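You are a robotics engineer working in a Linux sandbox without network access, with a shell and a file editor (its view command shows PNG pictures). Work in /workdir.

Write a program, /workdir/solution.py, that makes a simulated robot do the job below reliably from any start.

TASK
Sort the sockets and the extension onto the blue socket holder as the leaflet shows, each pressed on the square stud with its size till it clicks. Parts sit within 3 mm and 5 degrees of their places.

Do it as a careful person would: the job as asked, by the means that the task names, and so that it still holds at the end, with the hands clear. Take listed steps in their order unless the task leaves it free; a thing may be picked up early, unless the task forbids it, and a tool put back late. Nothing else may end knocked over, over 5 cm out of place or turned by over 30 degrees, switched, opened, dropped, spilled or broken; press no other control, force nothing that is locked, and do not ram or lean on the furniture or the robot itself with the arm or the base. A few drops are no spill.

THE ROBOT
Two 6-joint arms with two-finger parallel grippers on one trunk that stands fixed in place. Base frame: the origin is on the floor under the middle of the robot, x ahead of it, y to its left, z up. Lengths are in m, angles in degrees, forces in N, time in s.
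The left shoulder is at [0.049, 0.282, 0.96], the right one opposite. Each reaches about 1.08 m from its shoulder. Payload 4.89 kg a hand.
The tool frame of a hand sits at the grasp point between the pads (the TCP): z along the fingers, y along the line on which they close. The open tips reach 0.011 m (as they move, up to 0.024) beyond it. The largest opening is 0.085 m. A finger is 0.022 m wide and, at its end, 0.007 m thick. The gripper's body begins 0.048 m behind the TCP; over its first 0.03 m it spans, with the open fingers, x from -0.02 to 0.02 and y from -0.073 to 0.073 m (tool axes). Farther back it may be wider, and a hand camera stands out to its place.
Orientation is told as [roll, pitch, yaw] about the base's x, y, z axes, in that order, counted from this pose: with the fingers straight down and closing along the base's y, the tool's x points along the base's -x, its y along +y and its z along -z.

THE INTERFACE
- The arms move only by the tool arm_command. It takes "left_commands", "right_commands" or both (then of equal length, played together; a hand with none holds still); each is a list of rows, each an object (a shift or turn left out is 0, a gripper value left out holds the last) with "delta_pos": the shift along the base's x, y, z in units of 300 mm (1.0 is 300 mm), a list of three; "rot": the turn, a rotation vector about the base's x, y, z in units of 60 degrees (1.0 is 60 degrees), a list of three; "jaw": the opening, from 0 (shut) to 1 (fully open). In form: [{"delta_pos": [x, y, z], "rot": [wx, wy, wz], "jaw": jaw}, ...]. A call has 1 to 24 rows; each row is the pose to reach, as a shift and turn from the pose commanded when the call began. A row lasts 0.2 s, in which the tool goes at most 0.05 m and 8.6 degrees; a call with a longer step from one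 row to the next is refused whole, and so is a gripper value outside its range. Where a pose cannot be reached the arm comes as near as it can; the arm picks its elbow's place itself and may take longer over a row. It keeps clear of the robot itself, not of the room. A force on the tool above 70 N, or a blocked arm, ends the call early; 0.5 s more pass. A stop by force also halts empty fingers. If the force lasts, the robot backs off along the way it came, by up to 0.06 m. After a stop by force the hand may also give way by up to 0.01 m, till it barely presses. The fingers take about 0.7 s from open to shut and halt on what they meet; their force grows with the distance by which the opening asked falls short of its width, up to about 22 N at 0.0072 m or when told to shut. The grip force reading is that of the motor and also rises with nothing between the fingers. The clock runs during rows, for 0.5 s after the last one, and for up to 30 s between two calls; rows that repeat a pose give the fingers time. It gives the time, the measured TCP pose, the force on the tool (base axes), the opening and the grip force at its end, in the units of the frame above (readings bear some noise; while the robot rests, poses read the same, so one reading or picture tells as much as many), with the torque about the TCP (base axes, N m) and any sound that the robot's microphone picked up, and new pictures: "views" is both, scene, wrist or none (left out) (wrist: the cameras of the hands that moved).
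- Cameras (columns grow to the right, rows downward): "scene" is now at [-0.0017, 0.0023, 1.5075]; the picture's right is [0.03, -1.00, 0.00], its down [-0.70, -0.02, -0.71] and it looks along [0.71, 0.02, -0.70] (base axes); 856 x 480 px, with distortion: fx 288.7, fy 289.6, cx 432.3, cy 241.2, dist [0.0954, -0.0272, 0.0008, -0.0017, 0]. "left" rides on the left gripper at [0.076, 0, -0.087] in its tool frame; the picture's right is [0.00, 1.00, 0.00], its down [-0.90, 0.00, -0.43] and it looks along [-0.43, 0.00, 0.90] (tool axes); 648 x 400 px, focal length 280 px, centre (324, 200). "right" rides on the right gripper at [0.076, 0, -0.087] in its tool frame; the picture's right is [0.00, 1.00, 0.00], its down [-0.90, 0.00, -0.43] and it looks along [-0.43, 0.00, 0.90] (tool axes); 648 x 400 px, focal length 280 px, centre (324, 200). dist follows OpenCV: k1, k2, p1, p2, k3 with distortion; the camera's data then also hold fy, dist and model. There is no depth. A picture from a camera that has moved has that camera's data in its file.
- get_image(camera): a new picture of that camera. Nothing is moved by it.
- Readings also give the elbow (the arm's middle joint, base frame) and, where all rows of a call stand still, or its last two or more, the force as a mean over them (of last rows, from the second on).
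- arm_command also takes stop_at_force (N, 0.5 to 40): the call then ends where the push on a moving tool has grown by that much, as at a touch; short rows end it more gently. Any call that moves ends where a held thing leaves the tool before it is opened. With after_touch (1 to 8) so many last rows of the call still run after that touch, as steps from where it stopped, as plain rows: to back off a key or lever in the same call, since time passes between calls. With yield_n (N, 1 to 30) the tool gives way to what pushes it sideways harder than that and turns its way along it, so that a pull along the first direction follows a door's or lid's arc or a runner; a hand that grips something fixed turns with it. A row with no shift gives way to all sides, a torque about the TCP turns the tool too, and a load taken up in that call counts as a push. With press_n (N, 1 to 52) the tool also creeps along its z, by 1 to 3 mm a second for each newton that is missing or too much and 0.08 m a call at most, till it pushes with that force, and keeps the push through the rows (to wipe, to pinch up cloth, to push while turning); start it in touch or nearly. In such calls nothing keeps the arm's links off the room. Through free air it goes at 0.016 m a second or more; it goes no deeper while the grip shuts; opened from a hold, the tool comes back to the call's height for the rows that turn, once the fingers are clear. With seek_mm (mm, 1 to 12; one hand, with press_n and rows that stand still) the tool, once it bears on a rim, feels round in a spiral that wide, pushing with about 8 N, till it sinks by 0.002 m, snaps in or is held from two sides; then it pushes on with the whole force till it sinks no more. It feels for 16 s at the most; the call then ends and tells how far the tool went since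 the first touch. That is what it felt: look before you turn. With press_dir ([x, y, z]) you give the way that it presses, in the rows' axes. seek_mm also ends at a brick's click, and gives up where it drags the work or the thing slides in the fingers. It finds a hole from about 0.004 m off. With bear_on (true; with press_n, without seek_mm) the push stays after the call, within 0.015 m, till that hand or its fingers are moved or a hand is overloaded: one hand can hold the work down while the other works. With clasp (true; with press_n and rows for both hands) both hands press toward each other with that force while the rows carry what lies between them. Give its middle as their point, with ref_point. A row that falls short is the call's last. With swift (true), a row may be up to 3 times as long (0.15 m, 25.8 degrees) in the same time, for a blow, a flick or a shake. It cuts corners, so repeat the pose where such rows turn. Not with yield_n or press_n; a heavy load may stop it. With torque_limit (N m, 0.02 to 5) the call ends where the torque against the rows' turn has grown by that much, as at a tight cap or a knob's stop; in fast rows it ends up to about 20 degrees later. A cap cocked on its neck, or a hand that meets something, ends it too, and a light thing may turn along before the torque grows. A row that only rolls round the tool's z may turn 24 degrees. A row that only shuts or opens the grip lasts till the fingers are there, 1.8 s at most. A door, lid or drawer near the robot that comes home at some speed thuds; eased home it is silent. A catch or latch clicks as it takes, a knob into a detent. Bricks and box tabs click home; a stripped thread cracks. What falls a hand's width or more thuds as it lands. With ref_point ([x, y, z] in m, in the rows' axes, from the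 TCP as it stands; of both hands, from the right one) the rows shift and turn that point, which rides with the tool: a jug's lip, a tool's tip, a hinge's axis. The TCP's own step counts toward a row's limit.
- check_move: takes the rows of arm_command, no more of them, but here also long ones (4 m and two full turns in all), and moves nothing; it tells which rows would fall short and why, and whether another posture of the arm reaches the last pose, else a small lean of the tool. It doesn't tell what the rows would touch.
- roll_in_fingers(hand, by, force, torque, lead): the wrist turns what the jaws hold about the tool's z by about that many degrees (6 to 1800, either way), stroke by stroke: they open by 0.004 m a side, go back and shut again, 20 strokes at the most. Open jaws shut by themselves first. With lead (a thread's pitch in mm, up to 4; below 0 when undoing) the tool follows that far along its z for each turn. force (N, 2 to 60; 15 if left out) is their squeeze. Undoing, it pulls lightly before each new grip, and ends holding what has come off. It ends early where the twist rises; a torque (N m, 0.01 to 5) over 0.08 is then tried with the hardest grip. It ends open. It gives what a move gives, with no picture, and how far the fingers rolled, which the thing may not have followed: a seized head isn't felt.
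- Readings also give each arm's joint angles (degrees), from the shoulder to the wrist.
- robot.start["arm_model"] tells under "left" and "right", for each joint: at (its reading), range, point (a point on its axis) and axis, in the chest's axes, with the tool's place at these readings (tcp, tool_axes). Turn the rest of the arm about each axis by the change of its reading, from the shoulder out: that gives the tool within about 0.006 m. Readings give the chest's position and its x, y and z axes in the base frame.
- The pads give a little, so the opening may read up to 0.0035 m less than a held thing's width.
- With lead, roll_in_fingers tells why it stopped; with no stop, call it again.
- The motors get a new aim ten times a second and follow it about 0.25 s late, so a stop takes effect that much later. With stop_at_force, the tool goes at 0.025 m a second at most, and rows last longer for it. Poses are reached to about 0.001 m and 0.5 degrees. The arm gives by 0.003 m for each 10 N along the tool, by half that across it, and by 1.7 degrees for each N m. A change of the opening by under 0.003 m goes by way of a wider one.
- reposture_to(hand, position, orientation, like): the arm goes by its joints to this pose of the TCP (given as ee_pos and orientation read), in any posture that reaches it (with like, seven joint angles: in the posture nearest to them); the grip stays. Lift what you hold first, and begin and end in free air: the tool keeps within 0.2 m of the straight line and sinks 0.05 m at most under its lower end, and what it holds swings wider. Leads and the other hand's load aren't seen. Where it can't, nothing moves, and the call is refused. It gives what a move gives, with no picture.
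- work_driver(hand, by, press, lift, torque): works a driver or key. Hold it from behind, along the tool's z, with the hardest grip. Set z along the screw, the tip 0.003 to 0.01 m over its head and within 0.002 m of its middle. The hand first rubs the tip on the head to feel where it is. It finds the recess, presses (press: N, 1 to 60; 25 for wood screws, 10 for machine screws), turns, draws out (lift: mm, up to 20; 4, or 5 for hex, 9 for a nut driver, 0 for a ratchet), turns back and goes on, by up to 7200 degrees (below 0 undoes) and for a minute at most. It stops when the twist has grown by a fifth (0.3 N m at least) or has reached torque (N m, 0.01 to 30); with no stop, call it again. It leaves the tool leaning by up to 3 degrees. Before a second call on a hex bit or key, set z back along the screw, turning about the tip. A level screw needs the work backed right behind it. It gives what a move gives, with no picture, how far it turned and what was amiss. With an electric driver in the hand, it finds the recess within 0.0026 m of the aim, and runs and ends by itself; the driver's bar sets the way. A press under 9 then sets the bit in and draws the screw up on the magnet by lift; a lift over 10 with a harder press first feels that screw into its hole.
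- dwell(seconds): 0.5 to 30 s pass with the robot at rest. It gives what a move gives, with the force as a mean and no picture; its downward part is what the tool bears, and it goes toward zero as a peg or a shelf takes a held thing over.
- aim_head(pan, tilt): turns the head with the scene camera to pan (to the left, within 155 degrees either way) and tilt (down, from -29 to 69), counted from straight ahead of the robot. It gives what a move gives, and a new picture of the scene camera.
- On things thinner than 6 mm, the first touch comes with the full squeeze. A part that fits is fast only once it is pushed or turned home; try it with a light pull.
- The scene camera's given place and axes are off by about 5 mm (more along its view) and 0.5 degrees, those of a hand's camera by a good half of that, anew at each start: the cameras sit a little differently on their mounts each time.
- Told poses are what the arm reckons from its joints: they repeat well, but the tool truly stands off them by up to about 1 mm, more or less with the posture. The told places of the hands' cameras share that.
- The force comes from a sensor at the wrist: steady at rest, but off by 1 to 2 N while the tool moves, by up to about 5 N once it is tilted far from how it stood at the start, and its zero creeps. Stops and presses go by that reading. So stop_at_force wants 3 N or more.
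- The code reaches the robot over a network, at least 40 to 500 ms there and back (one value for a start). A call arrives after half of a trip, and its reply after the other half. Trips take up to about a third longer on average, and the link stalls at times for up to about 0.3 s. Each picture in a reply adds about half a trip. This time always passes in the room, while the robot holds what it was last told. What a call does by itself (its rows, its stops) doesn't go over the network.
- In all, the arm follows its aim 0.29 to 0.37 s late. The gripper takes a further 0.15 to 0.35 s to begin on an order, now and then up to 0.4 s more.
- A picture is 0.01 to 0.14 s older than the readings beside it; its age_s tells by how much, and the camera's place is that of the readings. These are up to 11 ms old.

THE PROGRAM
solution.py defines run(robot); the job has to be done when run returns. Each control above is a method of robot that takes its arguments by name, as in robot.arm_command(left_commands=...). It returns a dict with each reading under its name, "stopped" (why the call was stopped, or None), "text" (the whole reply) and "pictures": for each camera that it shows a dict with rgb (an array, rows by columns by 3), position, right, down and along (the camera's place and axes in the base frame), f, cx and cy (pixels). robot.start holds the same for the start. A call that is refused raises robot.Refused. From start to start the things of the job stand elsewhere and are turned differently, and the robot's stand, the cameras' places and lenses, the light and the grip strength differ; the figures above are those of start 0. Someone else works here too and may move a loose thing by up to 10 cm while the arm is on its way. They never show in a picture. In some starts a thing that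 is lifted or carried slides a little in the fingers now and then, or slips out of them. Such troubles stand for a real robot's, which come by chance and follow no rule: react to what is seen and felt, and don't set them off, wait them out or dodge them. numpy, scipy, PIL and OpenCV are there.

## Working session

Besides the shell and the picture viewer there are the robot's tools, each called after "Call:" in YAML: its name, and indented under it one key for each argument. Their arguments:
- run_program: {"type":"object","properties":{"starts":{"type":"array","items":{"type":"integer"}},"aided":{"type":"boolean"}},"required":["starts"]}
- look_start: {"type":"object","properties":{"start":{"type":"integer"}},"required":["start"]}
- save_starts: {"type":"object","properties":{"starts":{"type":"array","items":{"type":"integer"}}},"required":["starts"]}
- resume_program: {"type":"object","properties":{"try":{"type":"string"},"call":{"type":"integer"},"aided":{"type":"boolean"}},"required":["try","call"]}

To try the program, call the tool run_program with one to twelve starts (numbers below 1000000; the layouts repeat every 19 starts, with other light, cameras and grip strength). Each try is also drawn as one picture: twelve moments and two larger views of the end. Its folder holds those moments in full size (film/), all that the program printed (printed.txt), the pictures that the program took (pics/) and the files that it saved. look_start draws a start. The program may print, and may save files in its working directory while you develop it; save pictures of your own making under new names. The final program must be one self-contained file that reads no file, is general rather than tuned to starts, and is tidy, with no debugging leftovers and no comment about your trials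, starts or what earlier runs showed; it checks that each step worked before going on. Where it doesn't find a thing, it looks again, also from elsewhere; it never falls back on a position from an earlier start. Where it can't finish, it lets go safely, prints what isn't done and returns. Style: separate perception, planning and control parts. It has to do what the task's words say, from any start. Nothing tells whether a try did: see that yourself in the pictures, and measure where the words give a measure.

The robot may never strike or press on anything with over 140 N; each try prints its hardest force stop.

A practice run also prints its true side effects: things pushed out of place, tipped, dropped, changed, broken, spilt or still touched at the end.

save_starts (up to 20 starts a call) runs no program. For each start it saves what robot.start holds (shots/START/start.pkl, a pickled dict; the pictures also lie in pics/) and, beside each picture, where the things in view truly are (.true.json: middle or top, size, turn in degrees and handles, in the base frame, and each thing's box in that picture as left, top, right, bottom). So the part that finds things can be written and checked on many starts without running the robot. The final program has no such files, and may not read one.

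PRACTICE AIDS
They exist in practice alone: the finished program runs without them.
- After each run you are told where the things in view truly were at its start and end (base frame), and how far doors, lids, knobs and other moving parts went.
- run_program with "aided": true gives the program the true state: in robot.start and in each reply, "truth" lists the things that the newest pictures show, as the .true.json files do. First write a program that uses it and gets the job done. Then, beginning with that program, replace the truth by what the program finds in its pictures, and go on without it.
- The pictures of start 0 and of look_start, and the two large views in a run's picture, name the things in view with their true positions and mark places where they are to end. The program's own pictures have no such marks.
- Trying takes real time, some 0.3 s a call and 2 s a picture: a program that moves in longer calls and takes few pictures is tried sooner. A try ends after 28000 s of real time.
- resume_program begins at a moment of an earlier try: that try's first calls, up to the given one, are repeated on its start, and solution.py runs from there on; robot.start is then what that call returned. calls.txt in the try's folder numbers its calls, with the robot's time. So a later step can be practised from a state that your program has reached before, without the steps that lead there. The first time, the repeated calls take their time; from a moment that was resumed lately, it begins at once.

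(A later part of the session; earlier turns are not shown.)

```bash
cd /workdir && cat src/10_things.py src/40_plan.py
```

```text
"""Sort the sockets and the extension onto the blue socket holder, in the leaflet's order.

The file has five parts: what is known about the things, perception, planning, control
and the job itself. Lengths are in metres, angles in degrees, forces in newtons.
"""
from contextlib import suppress
from dataclasses import dataclass, field, replace
from functools import lru_cache
from itertools import product

import cv2
import numpy as np
from scipy.ndimage import gaussian_filter1d
from scipy.optimize import least_squares
from scipy.spatial import Delaunay
from scipy.spatial.transform import Rotation

UP = np.array([0.0, 0.0, 1.0])
SIDES = ("left", "right")


# ======================================================================================
# The things and the hand
# ======================================================================================

# Hues of the bands and labels, as angles round the bench's own colour; white has none.
HUES = {"red": -4, "orange": -36, "yellow": -82, "green": -151, "teal": 172, "blue": 116, "purple": 67, "pink": 36}
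# The glossy bands mirror what they stand on, so some of them look otherwise over the holder's blue plate.
HUES_ON_PLATE = {**HUES, "red": 24, "orange": -10, "green": -173}


@dataclass(frozen=True)
class Kind:
    """One part of the set, with its stud's place on the holder."""
    name: str
    colour: str
    height: float
    radius: float
    top_radius: float
    shoulder: float      # height at which the radius steps down to top_radius
    flats: float         # width of the hexagon, or of the extension's square
    stud: tuple
    tips: tuple          # heights over the foot at which the fingertips may hold it while it stands
    waists: tuple        # distances from the foot at which the pads may hold it once it has fallen

    @property
    def corners(self):
        return 4 if self.name == "extension" else 6

    @property
    def holes(self):
        """The turns against its corners that the square hole in its foot may have; a hexagon hides which."""
        return (0, 30, 60) if self.corners == 6 else (0,)

    def width_at(self, tip):
        return 2 * (self.radius if tip < self.shoulder else self.top_radius)

    @property
    def skin(self):
        """Points on its surface, from the middle of its foot."""
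        rings = [ring(self.width_at(z) / 2, (z,), np.arange(0, 360, 45)) for z in np.linspace(0, self.height, 5)]
        return np.concatenate([*rings, ring(0.0, (0.0, self.height), [0])])


def socket(size, colour, place, deep=False):
    top_radius = 0.0021 + 0.000625 * size
    radius, flats = max(0.0115, top_radius), size / 1000 + 0.00016
    if deep:
        return Kind(f"deep socket {size}", colour, 0.077, radius, top_radius, 0.061, flats,
                    (0.062 * place, 0.040), (0.034,), (0.038, 0.026, 0.050))
    tips = (0.007, 0.013, 0.025) if top_radius < radius else (0.008, 0.015, 0.022)
    return Kind(f"socket {size}", colour, 0.038, radius, top_radius, 0.023, flats,
                (0.044 * place, -0.025), tips, (0.019, 0.012, 0.026))


LEAFLET_ORDER = (
    socket(13, "yellow", -2, deep=True),
    socket(17, "blue", -1, deep=True),
    socket(19, "purple", 0, deep=True),
    socket(21, "teal", 1, deep=True),
    Kind("extension", "pink", 0.075, 0.0115, 0.0080, 0.030, 0.0109, (0.124, 0.040), (0.036,), (0.019, 0.012, 0.044)),
    socket(10, "red", -3),
    socket(12, "orange", -2),
    socket(13, "yellow", -1),
    socket(14, "green", 0),
    socket(17, "blue", 1),
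    socket(19, "purple", 2),
    socket(22, "white", 3),
)
BAND = (0.0026, 0.0169)          # the colour band's lower and upper edge over a part's foot
BAND_THICKNESS = 0.0004
EXTENSION_STEPS = ((0.0601, 0.0080), (0.0310, 0.0080), (0.0242, 0.0115))     # height, radius

HOLDER_SIZE = (0.320, 0.124)
PLATE_TOP = 0.0142               # heights over the bench
SEAT = 0.0162
STUD_TOP = 0.0267

LEAFLET_SIZE = (0.185, 0.420, 0.265)     # depth, width and height of a leaning leaflet
BENCH_HEIGHTS = (0.68, 0.80)
WORK_AREA = ((0.35, 1.15), (-0.65, 0.65))
MAP_CELL = 0.01

CAMERA_IN_TOOL = np.array([0.076, 0.0, -0.087])
CAMERA_AXES_IN_TOOL = np.array([[0.0, 1.0, 0.0], [-0.9026, 0.0, -0.4305], [-0.4305, 0.0, 0.9026]])
FULL_OPENING = 0.085
LEFT_SHOULDER = np.array([0.060, 0.420, 0.960])      # where the first two joints' axes meet
ARM_SPAN, ARM_FOLDED = 0.816, 0.220
WRIST_LINK, WRIST_OFFSET, HAND_LENGTH = 0.100, 0.131, 0.242
FINGERS_DOWN = np.diag([-1.0, 1.0, -1.0])


def spin(angle):
    """The rotation about the vertical."""
    c, s = np.cos(np.radians(angle)), np.sin(np.radians(angle))
    return np.array([[c, -s, 0.0], [s, c, 0.0], [0.0, 0.0, 1.0]])


def wrap(angle, period=360.0):
    return (angle + period / 2) % period - period / 2


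def unit(vectors):
    return vectors / np.linalg.norm(vectors, axis=-1, keepdims=True)


def spokes(angles):
    """Level unit vectors at these headings."""
    a = np.radians(angles)
    return np.stack([np.cos(a), np.sin(a), np.zeros_like(a)], -1)


def heading(vector):
    return np.degrees(np.arctan2(vector[..., 1], vector[..., 0]))


def apart(a, b):
    """The distance between places as seen from above."""
    return np.hypot(a[..., 0] - b[..., 0], a[..., 1] - b[..., 1])


def ring(radius, heights, angles=np.arange(0, 360, 30)):
    return np.concatenate([radius * spokes(angles) + z * UP for z in heights])


@dataclass
class Frame:
    """Where a thing is: the middle of its foot, its heading, and how it leans (a rotation vector)."""
    foot: np.ndarray
    yaw: float = 0.0
    lean: np.ndarray = field(default_factory=lambda: np.zeros(3))

    @classmethod
    def along(cls, foot, axis):
        return cls(foot, 0.0, np.degrees(np.arccos(np.clip(axis[2], -1, 1))) * spokes(heading(axis) + 90))

    @classmethod
    def lying(cls, kind, spot, facing):
        """A part on its side, with its middle over this spot of the bench and its top toward this heading."""
        return cls.along(spot + kind.radius * UP - kind.height / 2 * spokes(facing), spokes(facing))

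    @property
    def tipped(self):
        """By how much the thing's own axis is off the vertical."""
        return np.linalg.norm(self.lean)

    @property
    def axes(self):
        return Rotation.from_rotvec(self.lean, degrees=True).as_matrix() @ spin(self.yaw)

    def points(self, local):
        return self.foot + np.asarray(local) @ self.axes.T

    def middle(self, kind):
        return self.points(kind.height / 2 * UP)

    def local(self, points):
        return (np.asarray(points) - self.foot) @ self.axes


@dataclass
class Pose:
    """A pose of the tool: it leans forward by tilt, about the line on which it closes."""
    at: np.ndarray
    yaw: float = 0.0
    tilt: float = 0.0

    @property
    def axes(self):
        c, s = np.cos(np.radians(self.tilt)), np.sin(np.radians(self.tilt))
        return spin(self.yaw) @ np.array([[c, 0.0, -s], [0.0, 1.0, 0.0], [s, 0.0, c]]) @ FINGERS_DOWN

    def shifted(self, shift):
        return replace(self, at=self.at + shift)

    def at_height(self, z):
        return self.shifted((z - self.at[2]) * UP)

    def toward(self, other, share):
        return Pose(self.at + share * (other.at - self.at), self.yaw + share * (other.yaw - self.yaw),
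                    self.tilt + share * (other.tilt - self.tilt))


def tip_reach(opening):
    """How far the fingertips reach beyond the TCP."""
    return np.sqrt(0.057 ** 2 - (opening / 2 - 0.0055) ** 2) - 0.0324


def hand_blocks(opening):
    """The hand as blocks in the tool frame, each an array of 2 x 2 x 2 corners."""
    def block(half_x, near, far, x=0.0):
        return np.array([[[(x + sx * half_x, y, end[2]) for y in end[:2]] for end in (near, far)]
                         for sx in (-1, 1)])

    s, tip = opening / 2, tip_reach(opening)
    elbow, elbow_z = 0.066 + 0.1 * opening, -0.062 - 0.28 * opening
    finger = [
        block(0.011, (s, s + 0.0075, tip), (s, s + 0.0075, tip - 0.038)),
        block(0.009, (s + 0.007, s + 0.013, tip - 0.006), (s + 0.007, s + 0.014, tip - 0.042)),
        block(0.014, (s + 0.002, s + 0.031, tip - 0.041), (s + 0.002, s + 0.036, tip - 0.054)),
        block(0.014, (s + 0.018, s + 0.033, tip - 0.046), (elbow - 0.016, elbow, elbow_z)),
        block(0.020, (s + 0.001, s + 0.015, tip - 0.040), (0.006, 0.020, -0.078)),
        block(0.011, (0.030, elbow, elbow_z + 0.008), (0.030, elbow, elbow_z - 0.010)),
    ]
    body = [
        block(0.016, (-0.024, 0.024, -0.047), (-0.042, 0.042, -0.075)),
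        block(0.020, (-0.042, 0.042, -0.075), (-0.040, 0.040, -0.100)),
        block(0.039, (-0.039, 0.039, -0.100), (-0.039, 0.039, -0.200)),
        block(0.012, (-0.021, 0.021, -0.081), (-0.021, 0.021, -0.117), x=-0.043),
        block(0.017, (-0.022, 0.022, -0.080), (-0.022, 0.022, -0.114), x=0.083),
    ]
    return finger + [b * (1, -1, 1) for b in finger] + body


# ======================================================================================
# Planning
# ======================================================================================

LOOK_HEIGHT, TRAVEL_HEIGHT = 0.135, 0.185    # of an empty hand's TCP over the bench
CLEAR_HEIGHT = 0.110                         # of a carried part's lower end: just over the tallest seated one
LOW_HEIGHTS = (0.016, 0.043, 0.055, 0.070)   # the same where nothing tall is on the way, should the part slide down
TILTS = (0, 10, 20, 30, 38)
TILT_RANGE = (-58, 41)                       # beyond this the hand or its camera would meet the bench
YAWS = np.arange(-125, 126, 5.0)
PICK_PLAY, RELEASE_PLAY = 0.012, 0.005       # by how much the fingers open wider than the part
PAD_INSET = 0.010                            # from the fingertips to the middle of a grip


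@dataclass
class Bench:
    """The map: what is known to stand on the bench."""
    holder: Frame = None
    leaflets: list = field(default_factory=list)
    clutter: np.ndarray = None
    loose: dict = field(default_factory=dict)
    seated: list = field(default_factory=list)
    last_seen: dict = field(default_factory=dict)        # of parts that are off the map
    known_wood: list = field(default_factory=list)       # places that are surely on the bench top
    failed_poses: list = field(default_factory=list)
    paper_margin: float = 0.006                          # kept from the leaflets

    @property
    def height(self):
        return self.holder.foot[2]

    def seat(self, kind):
        return Frame(self.holder.points([*kind.stud, SEAT]), self.holder.yaw)

    def on_stud(self, kind):
        """Whether a part that isn't seated has yet slipped over its own stud."""
        part, seat = self.loose[kind], self.seat(kind)
        return apart(part.foot, seat.foot) < 0.004 and part.foot[2] < seat.foot[2] + 0.0055 and part.tipped < 12

    def forget(self, kind, place):
        self.loose.pop(kind, None)
        self.last_seen[kind] = place

    def parts(self, without=None):
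        parts = {**self.loose, **{kind: self.seat(kind) for kind in self.seated}}
        return {kind: part for kind, part in parts.items() if kind != without}

    def outlines(self, without=None):
        return [part.points(ring(kind.radius, (0, kind.height))) for kind, part in self.parts(without).items()]

    def off_holder(self, points):
        return (np.abs(self.holder.local(points)[..., :2]) - np.array(HOLDER_SIZE) / 2).max(-1)

    def posts(self, without):
        """The parts and the studs as upright cylinders: the middle of each one's top, and its radius."""
        posts = [(self.holder.points([*kind.stud, STUD_TOP]), 0.009) for kind in LEAFLET_ORDER if kind != without]
        for kind, part in self.parts(without).items():
            if part.tipped:
                posts += [(part.points(z * UP) + kind.radius * UP, kind.radius) for z in np.linspace(0, kind.height, 6)]
            else:
                posts.append((part.foot + kind.height * UP, kind.radius))
        return posts

    def room(self, points, without=None):
        """How far each cloud of points (the last but one axis) stays from everything."""
        above = points[..., 2] - self.height
        gaps = np.minimum(above, np.maximum(self.off_holder(points), above - PLATE_TOP))
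        low, high = points.reshape(-1, 3).min(0), points.reshape(-1, 3).max(0)
        for top, radius in self.posts(without):
            if np.all(top > low - 0.04) and np.all(top[:2] < high[:2] + 0.04):
                gaps = np.minimum(gaps, np.maximum(apart(points, top) - radius, points[..., 2] - top[2]))
        depth, width, height = LEAFLET_SIZE
        for leaflet in self.leaflets:
            local = leaflet.local(points)
            before = (local[..., 2] * depth - local[..., 0] * height) / np.hypot(depth, height)
            outside = np.maximum(np.maximum(before, np.abs(local[..., 1]) - width / 2), local[..., 2] - height)
            gaps = np.minimum(gaps, outside - self.paper_margin)
        return gaps.min(-1)

    def in_clutter(self, points):
        """Whether each cloud of points comes low over something that isn't known."""
        cells = np.round((points[..., :2] - np.array(WORK_AREA)[:, 0]) / MAP_CELL).astype(int)
        cells = np.clip(cells, 0, np.array(self.clutter.shape) - 1)
        return (self.clutter[cells[..., 0], cells[..., 1]] & (points[..., 2] < self.height + 0.055)).any(-1)

    def failures(self, pose):
        """How often a pose much like this one has failed."""
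        return sum(np.linalg.norm(pose.at - other.at) < 0.03 and abs(pose.yaw - other.yaw) < 25
                   and abs(pose.tilt - other.tilt) < 15 for other in self.failed_poses)


# ---- what the hands can do ------------------------------------------------------------

@lru_cache(maxsize=None)
def hand_cloud(width, play):
    """Points on the open hand, on its fingertips once they have closed by play, and on the wrist (tool frame)."""
    clouds = [hand_blocks(width)[0].reshape(-1, 3), ring(0.065, (-0.2, -0.25, -0.3))]
    for block in hand_blocks(width + play):
        sizes = [np.linalg.norm(np.diff(block, axis=axis), axis=-1).max() for axis in range(3)]
        shares = [np.linspace(0, 1, 1 + int(np.ceil(size / limit))) for size, limit in zip(sizes, (0.006, 0.02, 0.008))]
        weights = [np.stack([1 - share, share], 1) for share in shares]
        filled = np.einsum("ai,bj,ck,ijkd->abcd", *weights, block)
        skin = np.ones(filled.shape[:3], bool)
        skin[1:-1, 1:-1, 1:-1] = False
        clouds.append(filled[skin])
    return np.concatenate(clouds)


def hand_points(poses, width, play=0.0):
    cloud = hand_cloud(round(width, 3), round(play, 3))
    return np.array([pose.at + cloud @ pose.axes.T for pose in poses])


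def shoulder(side):
    return LEFT_SHOULDER * (1, 1 if side == "left" else -1, 1)


def reach_to_spare(side, pose):
    """By how much the arm is short of its full stretch in this pose, or of being folded up."""
    along = pose.axes[:, 2]
    wrist = pose.at - HAND_LENGTH * along - shoulder(side)
< truncated lines 356-389 >
...(path, count):
    return [a.toward(b, share) for a, b in zip(path, path[1:]) for share in np.linspace(0, 1, count)]


def lack_of_reach(side, poses):
    spare = [reach_to_spare(side, pose) for pose in poses]
    return min(0.01, spare[0], spare[-1]) - 0.002 - min(spare)


def route(bench, side, start, goal, opening, height=TRAVEL_HEIGHT):
    """Poses that lead from start to goal at this height or more, within reach and round the leaflets."""
    z = max(bench.height + height, min(start.at[2], goal.at[2]))
    ends = [pose.at_height(max(z, pose.at[2])) for pose in (start, goal)]
    best_lack, best = np.inf, None
    for back, straight in product((0, 0.05, 0.10, 0.16, 0.24), (False, True)):
        between = [replace(end.shifted((-back, 0, 0)), tilt=0.0 if straight else end.tilt) for end in ends]
        path = [ends[0], *between, ends[1]] if back or straight else ends
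        poses = poses_along(path, 12)
        room = bench.room(hand_points(poses, opening))
        lack = max(min(0.02, room[0], room[-1]) - 0.003 - room.min(), lack_of_reach(side, poses))
        if lack < best_lack:
            best_lack, best = lack, path
        if lack < 0:
            break
    return [*best, goal]


def low_route(bench, side, start, goal, opening, load, sag):
    """The shortest path with one bend that has room for the hand, and for its load even if that slides down by sag."""
    middle, span = start.toward(goal, 0.5), apart(start.at, goal.at)
    steps = 0.025 * np.arange(-(span // 0.05) - 4, span // 0.05 + 5)
    shifts = level_grid(steps, steps, 0.0).reshape(-1, 3)
    detours = apart(middle.at + shifts, start.at) + apart(middle.at + shifts, goal.at) - span
    order = np.argsort(detours + 0.05 * np.linalg.norm(shifts, axis=1))
    shifts, shares = shifts[order[detours[order] < 0.6 * span + 0.01]], np.linspace(0, 1, 20)
    straight = np.array([pose.at + load @ pose.axes.T - sag * UP for pose in poses_along([start, middle, goal], 20)])
    bent = (straight + shifts[:, None, None] * np.r_[shares, shares[::-1]][:, None, None]).reshape(len(shifts), -1, 3)
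    for shift in shifts[(bench.room(bent) > 0.014) & ~bench.in_clutter(bent)][:30]:
        path = [start, middle.shifted(shift), goal]
        poses = poses_along(path, len(shares))
        hand = hand_points(poses, opening)
        if bench.room(hand).min() > 0.008 and not bench.in_clutter(hand).any() and lack_of_reach(side, poses) < 0:
            return path
    return None


def carrying_route(bench, side, start, goal, opening, load):
    """Poses that take a load (points in the tool frame) to over goal.

    They keep it low, so that it can't fall far, but not so low that it would drag if it slid in the fingers.
    """
    def ends(height):
        return [pose.at_height(max(pose.at[2], bench.height + height + hang)) for pose in (start, goal)]

    ups = np.array([pose.axes[2] for pose in poses_along([start, goal], 7)])
    hang, in_fingers = -(ups @ load.T).min(), (ups @ (load - (0, 0, tip_reach(opening))).T).max()
    sag = max(in_fingers - 0.012, 0.0)
    paths = (low_route(bench, side, *ends(height + sag), opening, load, sag)
             for height in LOW_HEIGHTS if height + sag < CLEAR_HEIGHT)
    return next(filter(None, paths), None) or route(bench, side, *ends(CLEAR_HEIGHT), opening, CLEAR_HEIGHT + hang)


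def free_spots(bench, kind):
    """A few places on bare bench near the holder, those that both hands reach best first."""
    grid = area_grid(WORK_AREA, 0.02, bench.height).reshape(-1, 3)
    grid = grid[np.abs(bench.off_holder(grid) - 0.125) < 0.08]
    rings = grid[:, None] + ring(0.03, (0.03,))
    on_wood = (Delaunay(np.array(bench.known_wood)[:, :2]).find_simplex(rings[..., :2]) >= 0).all(1)
    grid, spots = grid[on_wood & (bench.room(rings, kind) > 0.015) & ~bench.in_clutter(rings)], []
    for spot in sorted(grid, key=lambda spot: max(apart(spot, shoulder(side)) for side in SIDES)):
        if all(apart(spot, other) > 0.05 for other in spots):
            spots.append(spot)
    return spots[:14]


# ---- a part that stands ---------------------------------------------------------------

@dataclass
class Grip:
    """How a hand holds a part: its foot in the tool frame, and the tool's tilt and yaw less the part's
    heading while the part is upright."""
    kind: Kind
    width: float
    foot: np.ndarray
    tilt: float
    twist: float = 0.0

    @classmethod
    def planned(cls, kind, tip, tilt):
        width, axes = kind.width_at(tip), Pose(np.zeros(3), 0, tilt).axes
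        return cls(kind, width, (0, 0, tip_reach(width) - PAD_INSET) - (tip + PAD_INSET) * UP @ axes, tilt)

    def pose(self, foot, yaw):
        """The tool's pose at this yaw that has the part upright on this foot."""
        pose = Pose(np.zeros(3), yaw, self.tilt)
        return pose.shifted(foot - pose.axes @ self.foot)

    def costs(self, bench, foot, play, **limits):
        """For each hand, the cost of each of YAWS for holding the part on this foot."""
        return pose_costs(bench, self.kind, [self.pose(foot, yaw) for yaw in YAWS], self.width, play, **limits)


@dataclass
class Plan:
    """Which hand takes a part and how, and where it goes: onto its stud, or first to a spot on the bench."""
    cost: float
    side: str
    grip: Grip
    yaw: float
    spot: np.ndarray = None
    spot_yaw: float = 0.0


def grips(kind):
    for tilt in TILTS:
        for rank, tip in enumerate(kind.tips):
            yield Grip.planned(kind, tip, tilt), tilt / 8 + 1.2 * rank


def seating_costs(bench, grip, **limits):
    return grip.costs(bench, bench.seat(grip.kind).foot, RELEASE_PLAY, **limits)


def seating_yaw(costs, aligned):
    """Of the tool's four yaws, a quarter turn apart, that suit a square hole, the best one and its cost."""
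    options = wrap(aligned + 90 * np.arange(4))
    prices = np.interp(options, YAWS, np.minimum(costs, 1e4), left=1e4, right=1e4)
    return options[prices.argmin()], prices.min()


def plan_direct(bench, kind, part, sides, seatings):
    """The best way to take a part and put it on its stud in one grip; None if there is none."""
    best = Plan(100.0, None, None, 0.0)
    for index, (grip, price) in enumerate(grips(kind)):
        if price >= best.cost:
            continue
        if index not in seatings:
            seatings[index] = seating_costs(bench, grip)
        picking = grip.costs(bench, part.foot, PICK_PLAY)
        for side in sides:
            for yaw, cost in zip(YAWS, price + picking[side]):
                if cost < best.cost:
                    aligned = yaw + bench.holder.yaw - part.yaw
                    prices = [seating_yaw(seatings[index][side], aligned + hole)[1] for hole in kind.holes]
                    cost += (np.mean(prices) + max(prices)) / 2
                    if cost < best.cost:
                        best = Plan(cost, side, grip, yaw)
    return best if best.side else None


def plan_detour(bench, kind, part, sides, seatings, away):
    """The best way to bring a part to a spot from which it can be seated, well off the place away."""
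    spots = [spot for spot in free_spots(bench, kind) if apart(spot, away) > 0.07]
    onward = [(spot, plan_direct(bench, kind, Frame(spot), SIDES, seatings)) for spot in spots[:6]]
    best = Plan(100.0, None, None, 0.0)
    for grip, price in grips(kind):
        picking = grip.costs(bench, part.foot, PICK_PLAY) if price < best.cost else {}
        for side, (spot, rest) in product([side for side in sides if side in picking], onward):
            cost = picking[side].min() + 0.5 * price + (rest.cost + 3 if rest else np.inf)
            if cost < best.cost:
                placing = grip.costs(bench, spot, PICK_PLAY)[side]
                if cost + placing.min() < best.cost:
                    best = Plan(cost + placing.min(), side, grip, YAWS[picking[side].argmin()],
                                spot, YAWS[placing.argmin()])
    return best if best.side else None


def plan_part(bench, kind, sides=SIDES, away=None):
    """The best plan for a standing part, or with away one that moves it off that place; None if there is none."""
    seatings, part = {}, bench.loose[kind]
    plans = [plan_direct(bench, kind, part, sides, seatings) if away is None else None]
    if plans[0] is None or plans[0].cost > 6:
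        plans.append(plan_detour(bench, kind, part, sides, seatings, part.foot if away is None else away))
    return min(filter(None, plans), key=lambda plan: plan.cost, default=None)


def plan_press(bench, kind):
    """The best way to bear with the fingertips on the top of a part that is on its stud; None if there is none."""
    width, plans = max(kind.flats - 0.010, 0.0), []
    for tilt in TILTS:
        grip = Grip(kind, width, (0, 0, tip_reach(width)) - kind.height * UP @ Pose(np.zeros(3), 0, tilt).axes, tilt)
        plans += [Plan(costs.min() + tilt / 2, side, grip, YAWS[costs.argmin()])
                  for side, costs in seating_costs(bench, grip).items() if costs.min() < 100]
    return min(plans, key=lambda plan: plan.cost, default=None)


# ---- a part that has fallen -----------------------------------------------------------

@dataclass
class Rescue:
    """How a hand takes a fallen part, and how it sets it down again: upright, or else on its side."""
    cost: float
    width: float
    play: float
    take: Pose
    held: Frame          # the part, once the fingers have closed on it
    leaving_tilt: float
    upright: bool
    side: str = None
    leave: Pose = None
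    outcome: Frame = None


def pinches(kind, part, awkward):
    """Where the fingers may close on a fallen part: a price, the yaw, the waist, the width and the skew.

    Awkward ones are near the part's ends, or askew so that it has to turn as the fingers close.
    """
    axis = part.axes[:, 2]
    waists = (*kind.waists, 0.005, kind.height - 0.005) if awkward else kind.waists
    if abs(axis[2]) > 0.97:
        turns = [(yaw, 0) for yaw in np.arange(-120, 121, 8.0 if awkward else 20.0)]
    else:
        turns = [(wrap(heading(axis) + half + skew), skew)
                 for half in (0, 180) for skew in ((0, -15, 15, -30, 30) if awkward else (0,))]
    for (yaw, skew), (rank, waist) in product(turns, enumerate(waists)):
        yield rank + abs(skew) / 5, yaw, waist, kind.width_at(waist - 0.008), skew
    for turn in (90, -90) if abs(axis[2]) < 0.2 else ():
        yield 4, wrap(heading(axis) + turn), kind.height / 2, kind.height, 0


def holds(kind, part, awkward=False):
    """All the ways to take a fallen part, across it or by its two ends."""
    for price, yaw, waist, width, skew in pinches(kind, part, awkward):
        middle, axis = part.points(waist * UP), spin(skew) @ part.axes[:, 2]
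        held = Frame.along(middle - waist * axis, axis)
        slack = width / np.cos(np.radians(skew)) - width + 0.022 * np.tan(np.radians(abs(skew)))
        for tilt in (-56, -50, -35, -18, 0, 18, 34, 40):
            angle = wrap(tilt + np.degrees(np.arctan2(axis @ spokes(yaw), axis[2])))
            upright = width != kind.height and TILT_RANGE[0] <= angle <= TILT_RANGE[1]
            leaving_tilt = tilt if width == kind.height else angle if upright else angle - 90 * np.sign(angle)
            if not TILT_RANGE[0] <= leaving_tilt <= TILT_RANGE[1]:
                continue
            pose = Pose(middle, yaw, tilt)
            fingers = pose.axes[:, 2]
            if abs(fingers @ axis) > 0.94:
                ways, backs = [pose.axes[:, 0], -pose.axes[:, 0]], (0.002, 0.006)
            else:
                ways = [unit(fingers @ axis * axis - fingers)]
                backs = (0.002, 0.006, 0.010, 0.0135) if abs(tilt) < 20 else (0.002, 0.006)
            for way, back, play in product(ways, backs, (PICK_PLAY, 0.006)):
                take = pose.shifted((PAD_INSET - tip_reach(width)) * fingers + back * way)
                yield Rescue(price + (back / 0.004) ** 2 + 4 * (play < PICK_PLAY) + abs(tilt) / 40, width,
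                             round(min(play + slack, FULL_OPENING - width), 3), take, held, leaving_tilt, upright)


def possible(bench, kind, rescues):
    """Those of these holds that a hand can take, the best first."""
    found = []
    for size in {(rescue.width, rescue.play) for rescue in rescues}:
        alike = [rescue for rescue in rescues if (rescue.width, rescue.play) == size]
        for side, costs in pose_costs(bench, kind, [rescue.take for rescue in alike], *size).items():
            found += [replace(rescue, cost=rescue.cost + cost, side=side)
                      for rescue, cost in zip(alike, costs) if cost < 100]
    return sorted(found, key=lambda rescue: rescue.cost)


def set_down(kind, rescue, spot, yaw):
    """This rescue, ended on this spot at this yaw of the tool."""
    part, leave = rescue.held, Pose(np.zeros(3), yaw, rescue.leaving_tilt)
    turn = leave.axes @ rescue.take.axes.T
    outcome = Frame(spot) if rescue.upright else Frame.lying(kind, spot, heading(turn @ part.axes[:, 2]))
    return replace(rescue, leave=leave.shifted(outcome.foot - turn @ (part.foot - rescue.take.at)), outcome=outcome)


def plan_rescue(bench, kind):
    """The best way to stand a fallen part up, or to lay it where that can be done; None if there is none."""
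    @lru_cache(maxsize=None)
    def standing_up(spot, facing):
        lying = Frame.lying(kind, np.array(spot), facing)
        options = possible(bench, kind, [hold for hold in holds(kind, lying) if hold.upright and hold.cost < 4.5])
        return options[0].cost + 7 if options else np.inf

    part, best, tried = bench.loose[kind], None, set()
    ends = list(product(free_spots(bench, kind), np.arange(-120, 121, 30.0)))
    rescues = possible(bench, kind, list(holds(kind, part)))
    if not rescues or rescues[0].cost > 12:
        rescues = possible(bench, kind, list(holds(kind, part, awkward=True)))
    for rescue in rescues if ends else ():
        in_tool = (rescue.held.foot - rescue.take.at) @ rescue.take.axes
        style = (rescue.side, rescue.upright, round(rescue.leaving_tilt), *np.round(in_tool, 3))
        limit = best.cost if best else 100
        if style in tried or rescue.cost + (0 if rescue.upright else 11) >= limit:
            continue
        tried.add(style)
        endings = [set_down(kind, rescue, *end) for end in ends]
        costs = pose_costs(bench, kind, [ending.leave for ending in endings], rescue.width, rescue.play)[rescue.side]
        costs += [rescue.cost + 3 * apart(spot, part.foot) for spot, _ in ends]
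        for index in np.argsort(costs)[:30]:
            cost, outcome = costs[index], endings[index].outcome
            if not rescue.upright and cost + 11 < limit:
                cost += standing_up(tuple(ends[index][0]), 30 * round(heading(outcome.axes[:, 2]) / 30))
            elif not rescue.upright:
                break
            if cost < limit:
                best, limit = replace(endings[index], cost=cost), cost
    return best
```

```bash
cd /workdir && cat src/50_arm.py
```

```text
# ======================================================================================
# Control
# ======================================================================================

class Trouble(Exception):
    """A step didn't work out."""


class Dropped(Trouble):
    """A part left the fingers over this place."""

    def __init__(self, kind, place):
        super().__init__("it slipped out of the fingers")
        self.kind, self.place = kind, place


class Blocked(Trouble):
    """The hand met something that isn't on the map."""


class FellShort(Trouble):
    """The arm didn't get where it was sent."""


class Hopeless(Trouble):
    """Nothing can be done for a part as things stand."""


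@dataclass
class Load:
    """What a hand carries: points on it (tool frame), and the pose and opening at which it was taken."""
    kind: Kind
    points: np.ndarray
    origin: Pose
    opening: float


class Arm:
    """One arm: keeps the commanded pose and turns paths into rows."""
    ROW_STEP, LOADED_STEP, ROW_TURN, MOST_ROWS = 0.040, 0.025, 8.0, 24
    LAG = 2                  # rows that pass before a loss is felt
    EMPTY = 0.008            # fingers that have closed farther than this hold nothing

    def __init__(self, robot, side):
        self.robot, self.side = robot, side
        self.reply = robot.start
        self.opening = FULL_OPENING
        self.load = None
        self.clicked = False
        self.mount = np.zeros(6)
        self.holder = None       # where this arm last saw the holder
        self.pose = Pose(np.zeros(3))
        self.pose = self.measured_pose()

    def reading(self, name):
        return np.array(self.reply[f"{self.side}_{name}"], float)

    @property
    def width(self):
        return float(self.reading("gripper_width"))

    @property
    def axes(self):
        turn = Rotation.from_euler("xyz", self.reading("orientation"), degrees=True)
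        return turn.as_matrix() @ FINGERS_DOWN

    def measured_pose(self):
        axes = self.axes
        yaw = self.pose.yaw + wrap(heading(axes[:, 1]) - 90 - self.pose.yaw)
        return Pose(self.reading("ee_pos"), yaw, np.degrees(np.arctan2(axes[:, 2] @ spokes(yaw), -axes[2, 2])))

    def point(self, in_tool):
        """Where a point that rides with the tool is now."""
        return self.reading("ee_pos") + self.axes @ in_tool

    def in_tool(self, points):
        return (points - self.reading("ee_pos")) @ self.axes

    def look(self):
        picture = self.robot.get_image(camera=self.side)["pictures"][self.side]
        return View(picture, self.mount, self.width)

    def send(self, poses, **options):
        """Play these poses as one call; tell whether it ran to its end."""
        rows = [{"delta_pos": ((p.at - self.pose.at) / 0.3).tolist(),
                 "rot": (Rotation.from_matrix(p.axes @ self.pose.axes.T).as_rotvec(degrees=True) / 60).tolist(),
                 "jaw": float(min(self.opening / FULL_OPENING, 1))} for p in poses]
        try:
            self.reply = self.robot.arm_command(**{f"{self.side}_commands": rows}, **options)
        except self.robot.Refused as refusal:
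            raise Trouble(f"a move was refused: {refusal}") from refusal
        stopped = str(self.reply["stopped"] or "")
        self.clicked |= any(sound in str(self.reply.get("heard")) for sound in ("snap", "click"))
        self.pose = self.measured_pose() if "left the tool" in stopped else poses[-1]
        if self.load and self.width < self.EMPTY:
            kind, self.load = self.load.kind, None
            row = np.argmin([np.linalg.norm(pose.at - self.reading("ee_pos")) for pose in poses])
            raise Dropped(kind, poses[max(row - self.LAG, 0)].at)
        if "left the tool" in stopped:
            raise Trouble(f"the {self.side} arm was {stopped}")
        return not stopped

    def rows_along(self, path, step):
        """Poses for the rows along a path, eased at both ends of each leg."""
        poses, last = [], self.pose
        for goal in path:
            turn = np.hypot(goal.yaw - last.yaw, goal.tilt - last.tilt)
            span = max(np.linalg.norm(goal.at - last.at) / step, turn / self.ROW_TURN)
            if span > 1e-3:
                speeds = np.array([0.5] + [1.0] * int(np.ceil(span - 1)) + [0.5])
                poses += [last.toward(goal, share) for share in np.cumsum(speeds) / speeds.sum()]
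            last = goal
        return poses + [last]

    def move(self, *path, step=None):
        """Follow a path through free air."""
        poses = self.rows_along(path, step or (self.LOADED_STEP if self.load else self.ROW_STEP))
        while poses:
            count = min(len(poses), self.MOST_ROWS)
            while abs(poses[count - 1].yaw - self.pose.yaw) + abs(poses[count - 1].tilt - self.pose.tilt) > 160:
                count -= 1
            if not self.send(poses[:count]):
                self.pose = self.measured_pose()
                raise Blocked(f"the {self.side} arm was {self.reply['stopped']}")
            poses = poses[count:]
        real = self.measured_pose()
        miss = np.linalg.norm(real.at - self.pose.at)
        if miss > 0.002 or np.hypot(real.yaw - self.pose.yaw, real.tilt - self.pose.tilt) > 1.2:
            self.pose = real
        if miss > 0.02:
            raise FellShort(f"the {self.side} arm fell short")

    def unfold(self, place):
        """Go by the joints to this place, with the fingers down and in a posture like the first one."""
        with suppress(self.robot.Refused):
            self.reply = self.robot.reposture_to(hand=self.side, position=place.tolist(), orientation=[0.0, 0.0, 0.0],
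                                                 like=list(self.robot.start[f"{self.side}_joint angles"]))
            self.pose = Pose(place)
            self.pose = self.measured_pose()

    def set_opening(self, opening):
        self.opening = opening
        self.send([self.pose] * 2)

    def grasp(self, kind, part, width):
        """Close the fingers on a part where it has this width."""
        opening = self.opening
        self.set_opening(0.0)
        if not 0.75 * width < self.width < width + 0.0035:
            self.set_opening(opening)
            raise Trouble("the fingers didn't close on it")
        self.load = Load(kind, self.in_tool(part.points(kind.skin)), self.pose, opening)

    def release(self, opening):
        self.load = None
        self.set_opening(opening)

    def lower(self, z, force, step=0.005):
        """Go straight down to this height or till the push has grown by force; tell whether it touched."""
        while self.pose.at[2] > z + 1e-4:
            count = int(min(np.ceil((self.pose.at[2] - z) / step), self.MOST_ROWS))
            goal = self.pose.at_height(max(z, self.pose.at[2] - count * step))
            if not self.send([self.pose.toward(goal, (i + 1) / count) for i in range(count)], stop_at_force=force):
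                self.pose = goal.at_height(self.reading("ee_pos")[2])
                return True
        return False

    def touch_down(self, z):
        """Lower the load till it bears on something, which is expected at this height; tell whether it does."""
        return self.lower(z + 0.008, force=6) or self.lower(z - 0.012, force=4, step=0.001)

    def seek(self):
        """Feel round for the hole while bearing down lightly."""
        self.send([self.pose] * 3, press_n=10, seek_mm=3.5, press_dir=[0.0, 0.0, -1.0])
        self.pose = self.measured_pose()

    def drag(self, shift):
        """Move sideways while bearing down lightly."""
        goal = self.pose.shifted(shift * (1, 1, 0))
        poses = [self.pose.toward(goal, share) for share in np.linspace(0, 1, 8)]
        self.send(poses, press_n=10, press_dir=[0.0, 0.0, -1.0])
        self.pose = self.measured_pose()

    def settle(self, goal, in_tool):
        """Put a point that rides with the tool exactly where it is in the pose goal.

        The joints have some play, so the tool comes in the same way each time and is corrected by its readings.
        """
        target, aim = goal.at + goal.axes @ in_tool, goal
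        for _ in range(2):
            lead = replace(aim.shifted((0.0, 0.0015, 0.006)), yaw=aim.yaw - 1)
            self.move(lead, aim, step=0.01)
            miss = target - self.point(in_tool)
            if np.hypot(*miss[:2]) < 0.0003:
                break
            aim = self.pose.shifted(miss)


class Hands:
    """Both arms: one works over the bench while the other waits at the side."""

    def __init__(self, robot, bench):
        self.bench = bench
        self.arms = {side: Arm(robot, side) for side in SIDES}
        self.working = None

    @staticmethod
    def parking(arm):
        return Pose(np.array([0.42, 0.52 if arm.side == "left" else -0.52, 1.05]))

    def nearer(self, place):
        return self.arms["left" if place[1] > 0 else "right"]

    def clear_the_view(self):
        for arm in self.arms.values():
            arm.move(arm.pose.at_height(max(arm.pose.at[2], self.parking(arm).at[2])), self.parking(arm))

    def go(self, arm, goal):
        """Take a hand to a pose over the bench."""
        if self.working not in (None, arm):
            self.park()
        self.working = arm
        arm.move(*route(self.bench, arm.side, arm.pose, goal, max(arm.opening, arm.width)))

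    def go_over(self, arm, goal):
        """Take a hand, with its load if it has one, to over a pose."""
        if arm.load:
            arm.move(*carrying_route(self.bench, arm.side, arm.pose, goal, arm.width, arm.load.points))
        else:
            self.go(arm, goal.at_height(self.bench.height + TRAVEL_HEIGHT))

    def lift(self, arm):
        arm.move(arm.pose.at_height(max(arm.pose.at[2], self.bench.height + TRAVEL_HEIGHT)), step=arm.LOADED_STEP)

    def park(self):
        if self.working:
            try:
                self.go(self.working, self.parking(self.working))
            except FellShort:
                self.working.unfold(self.parking(self.working).at)
        self.working = None
```

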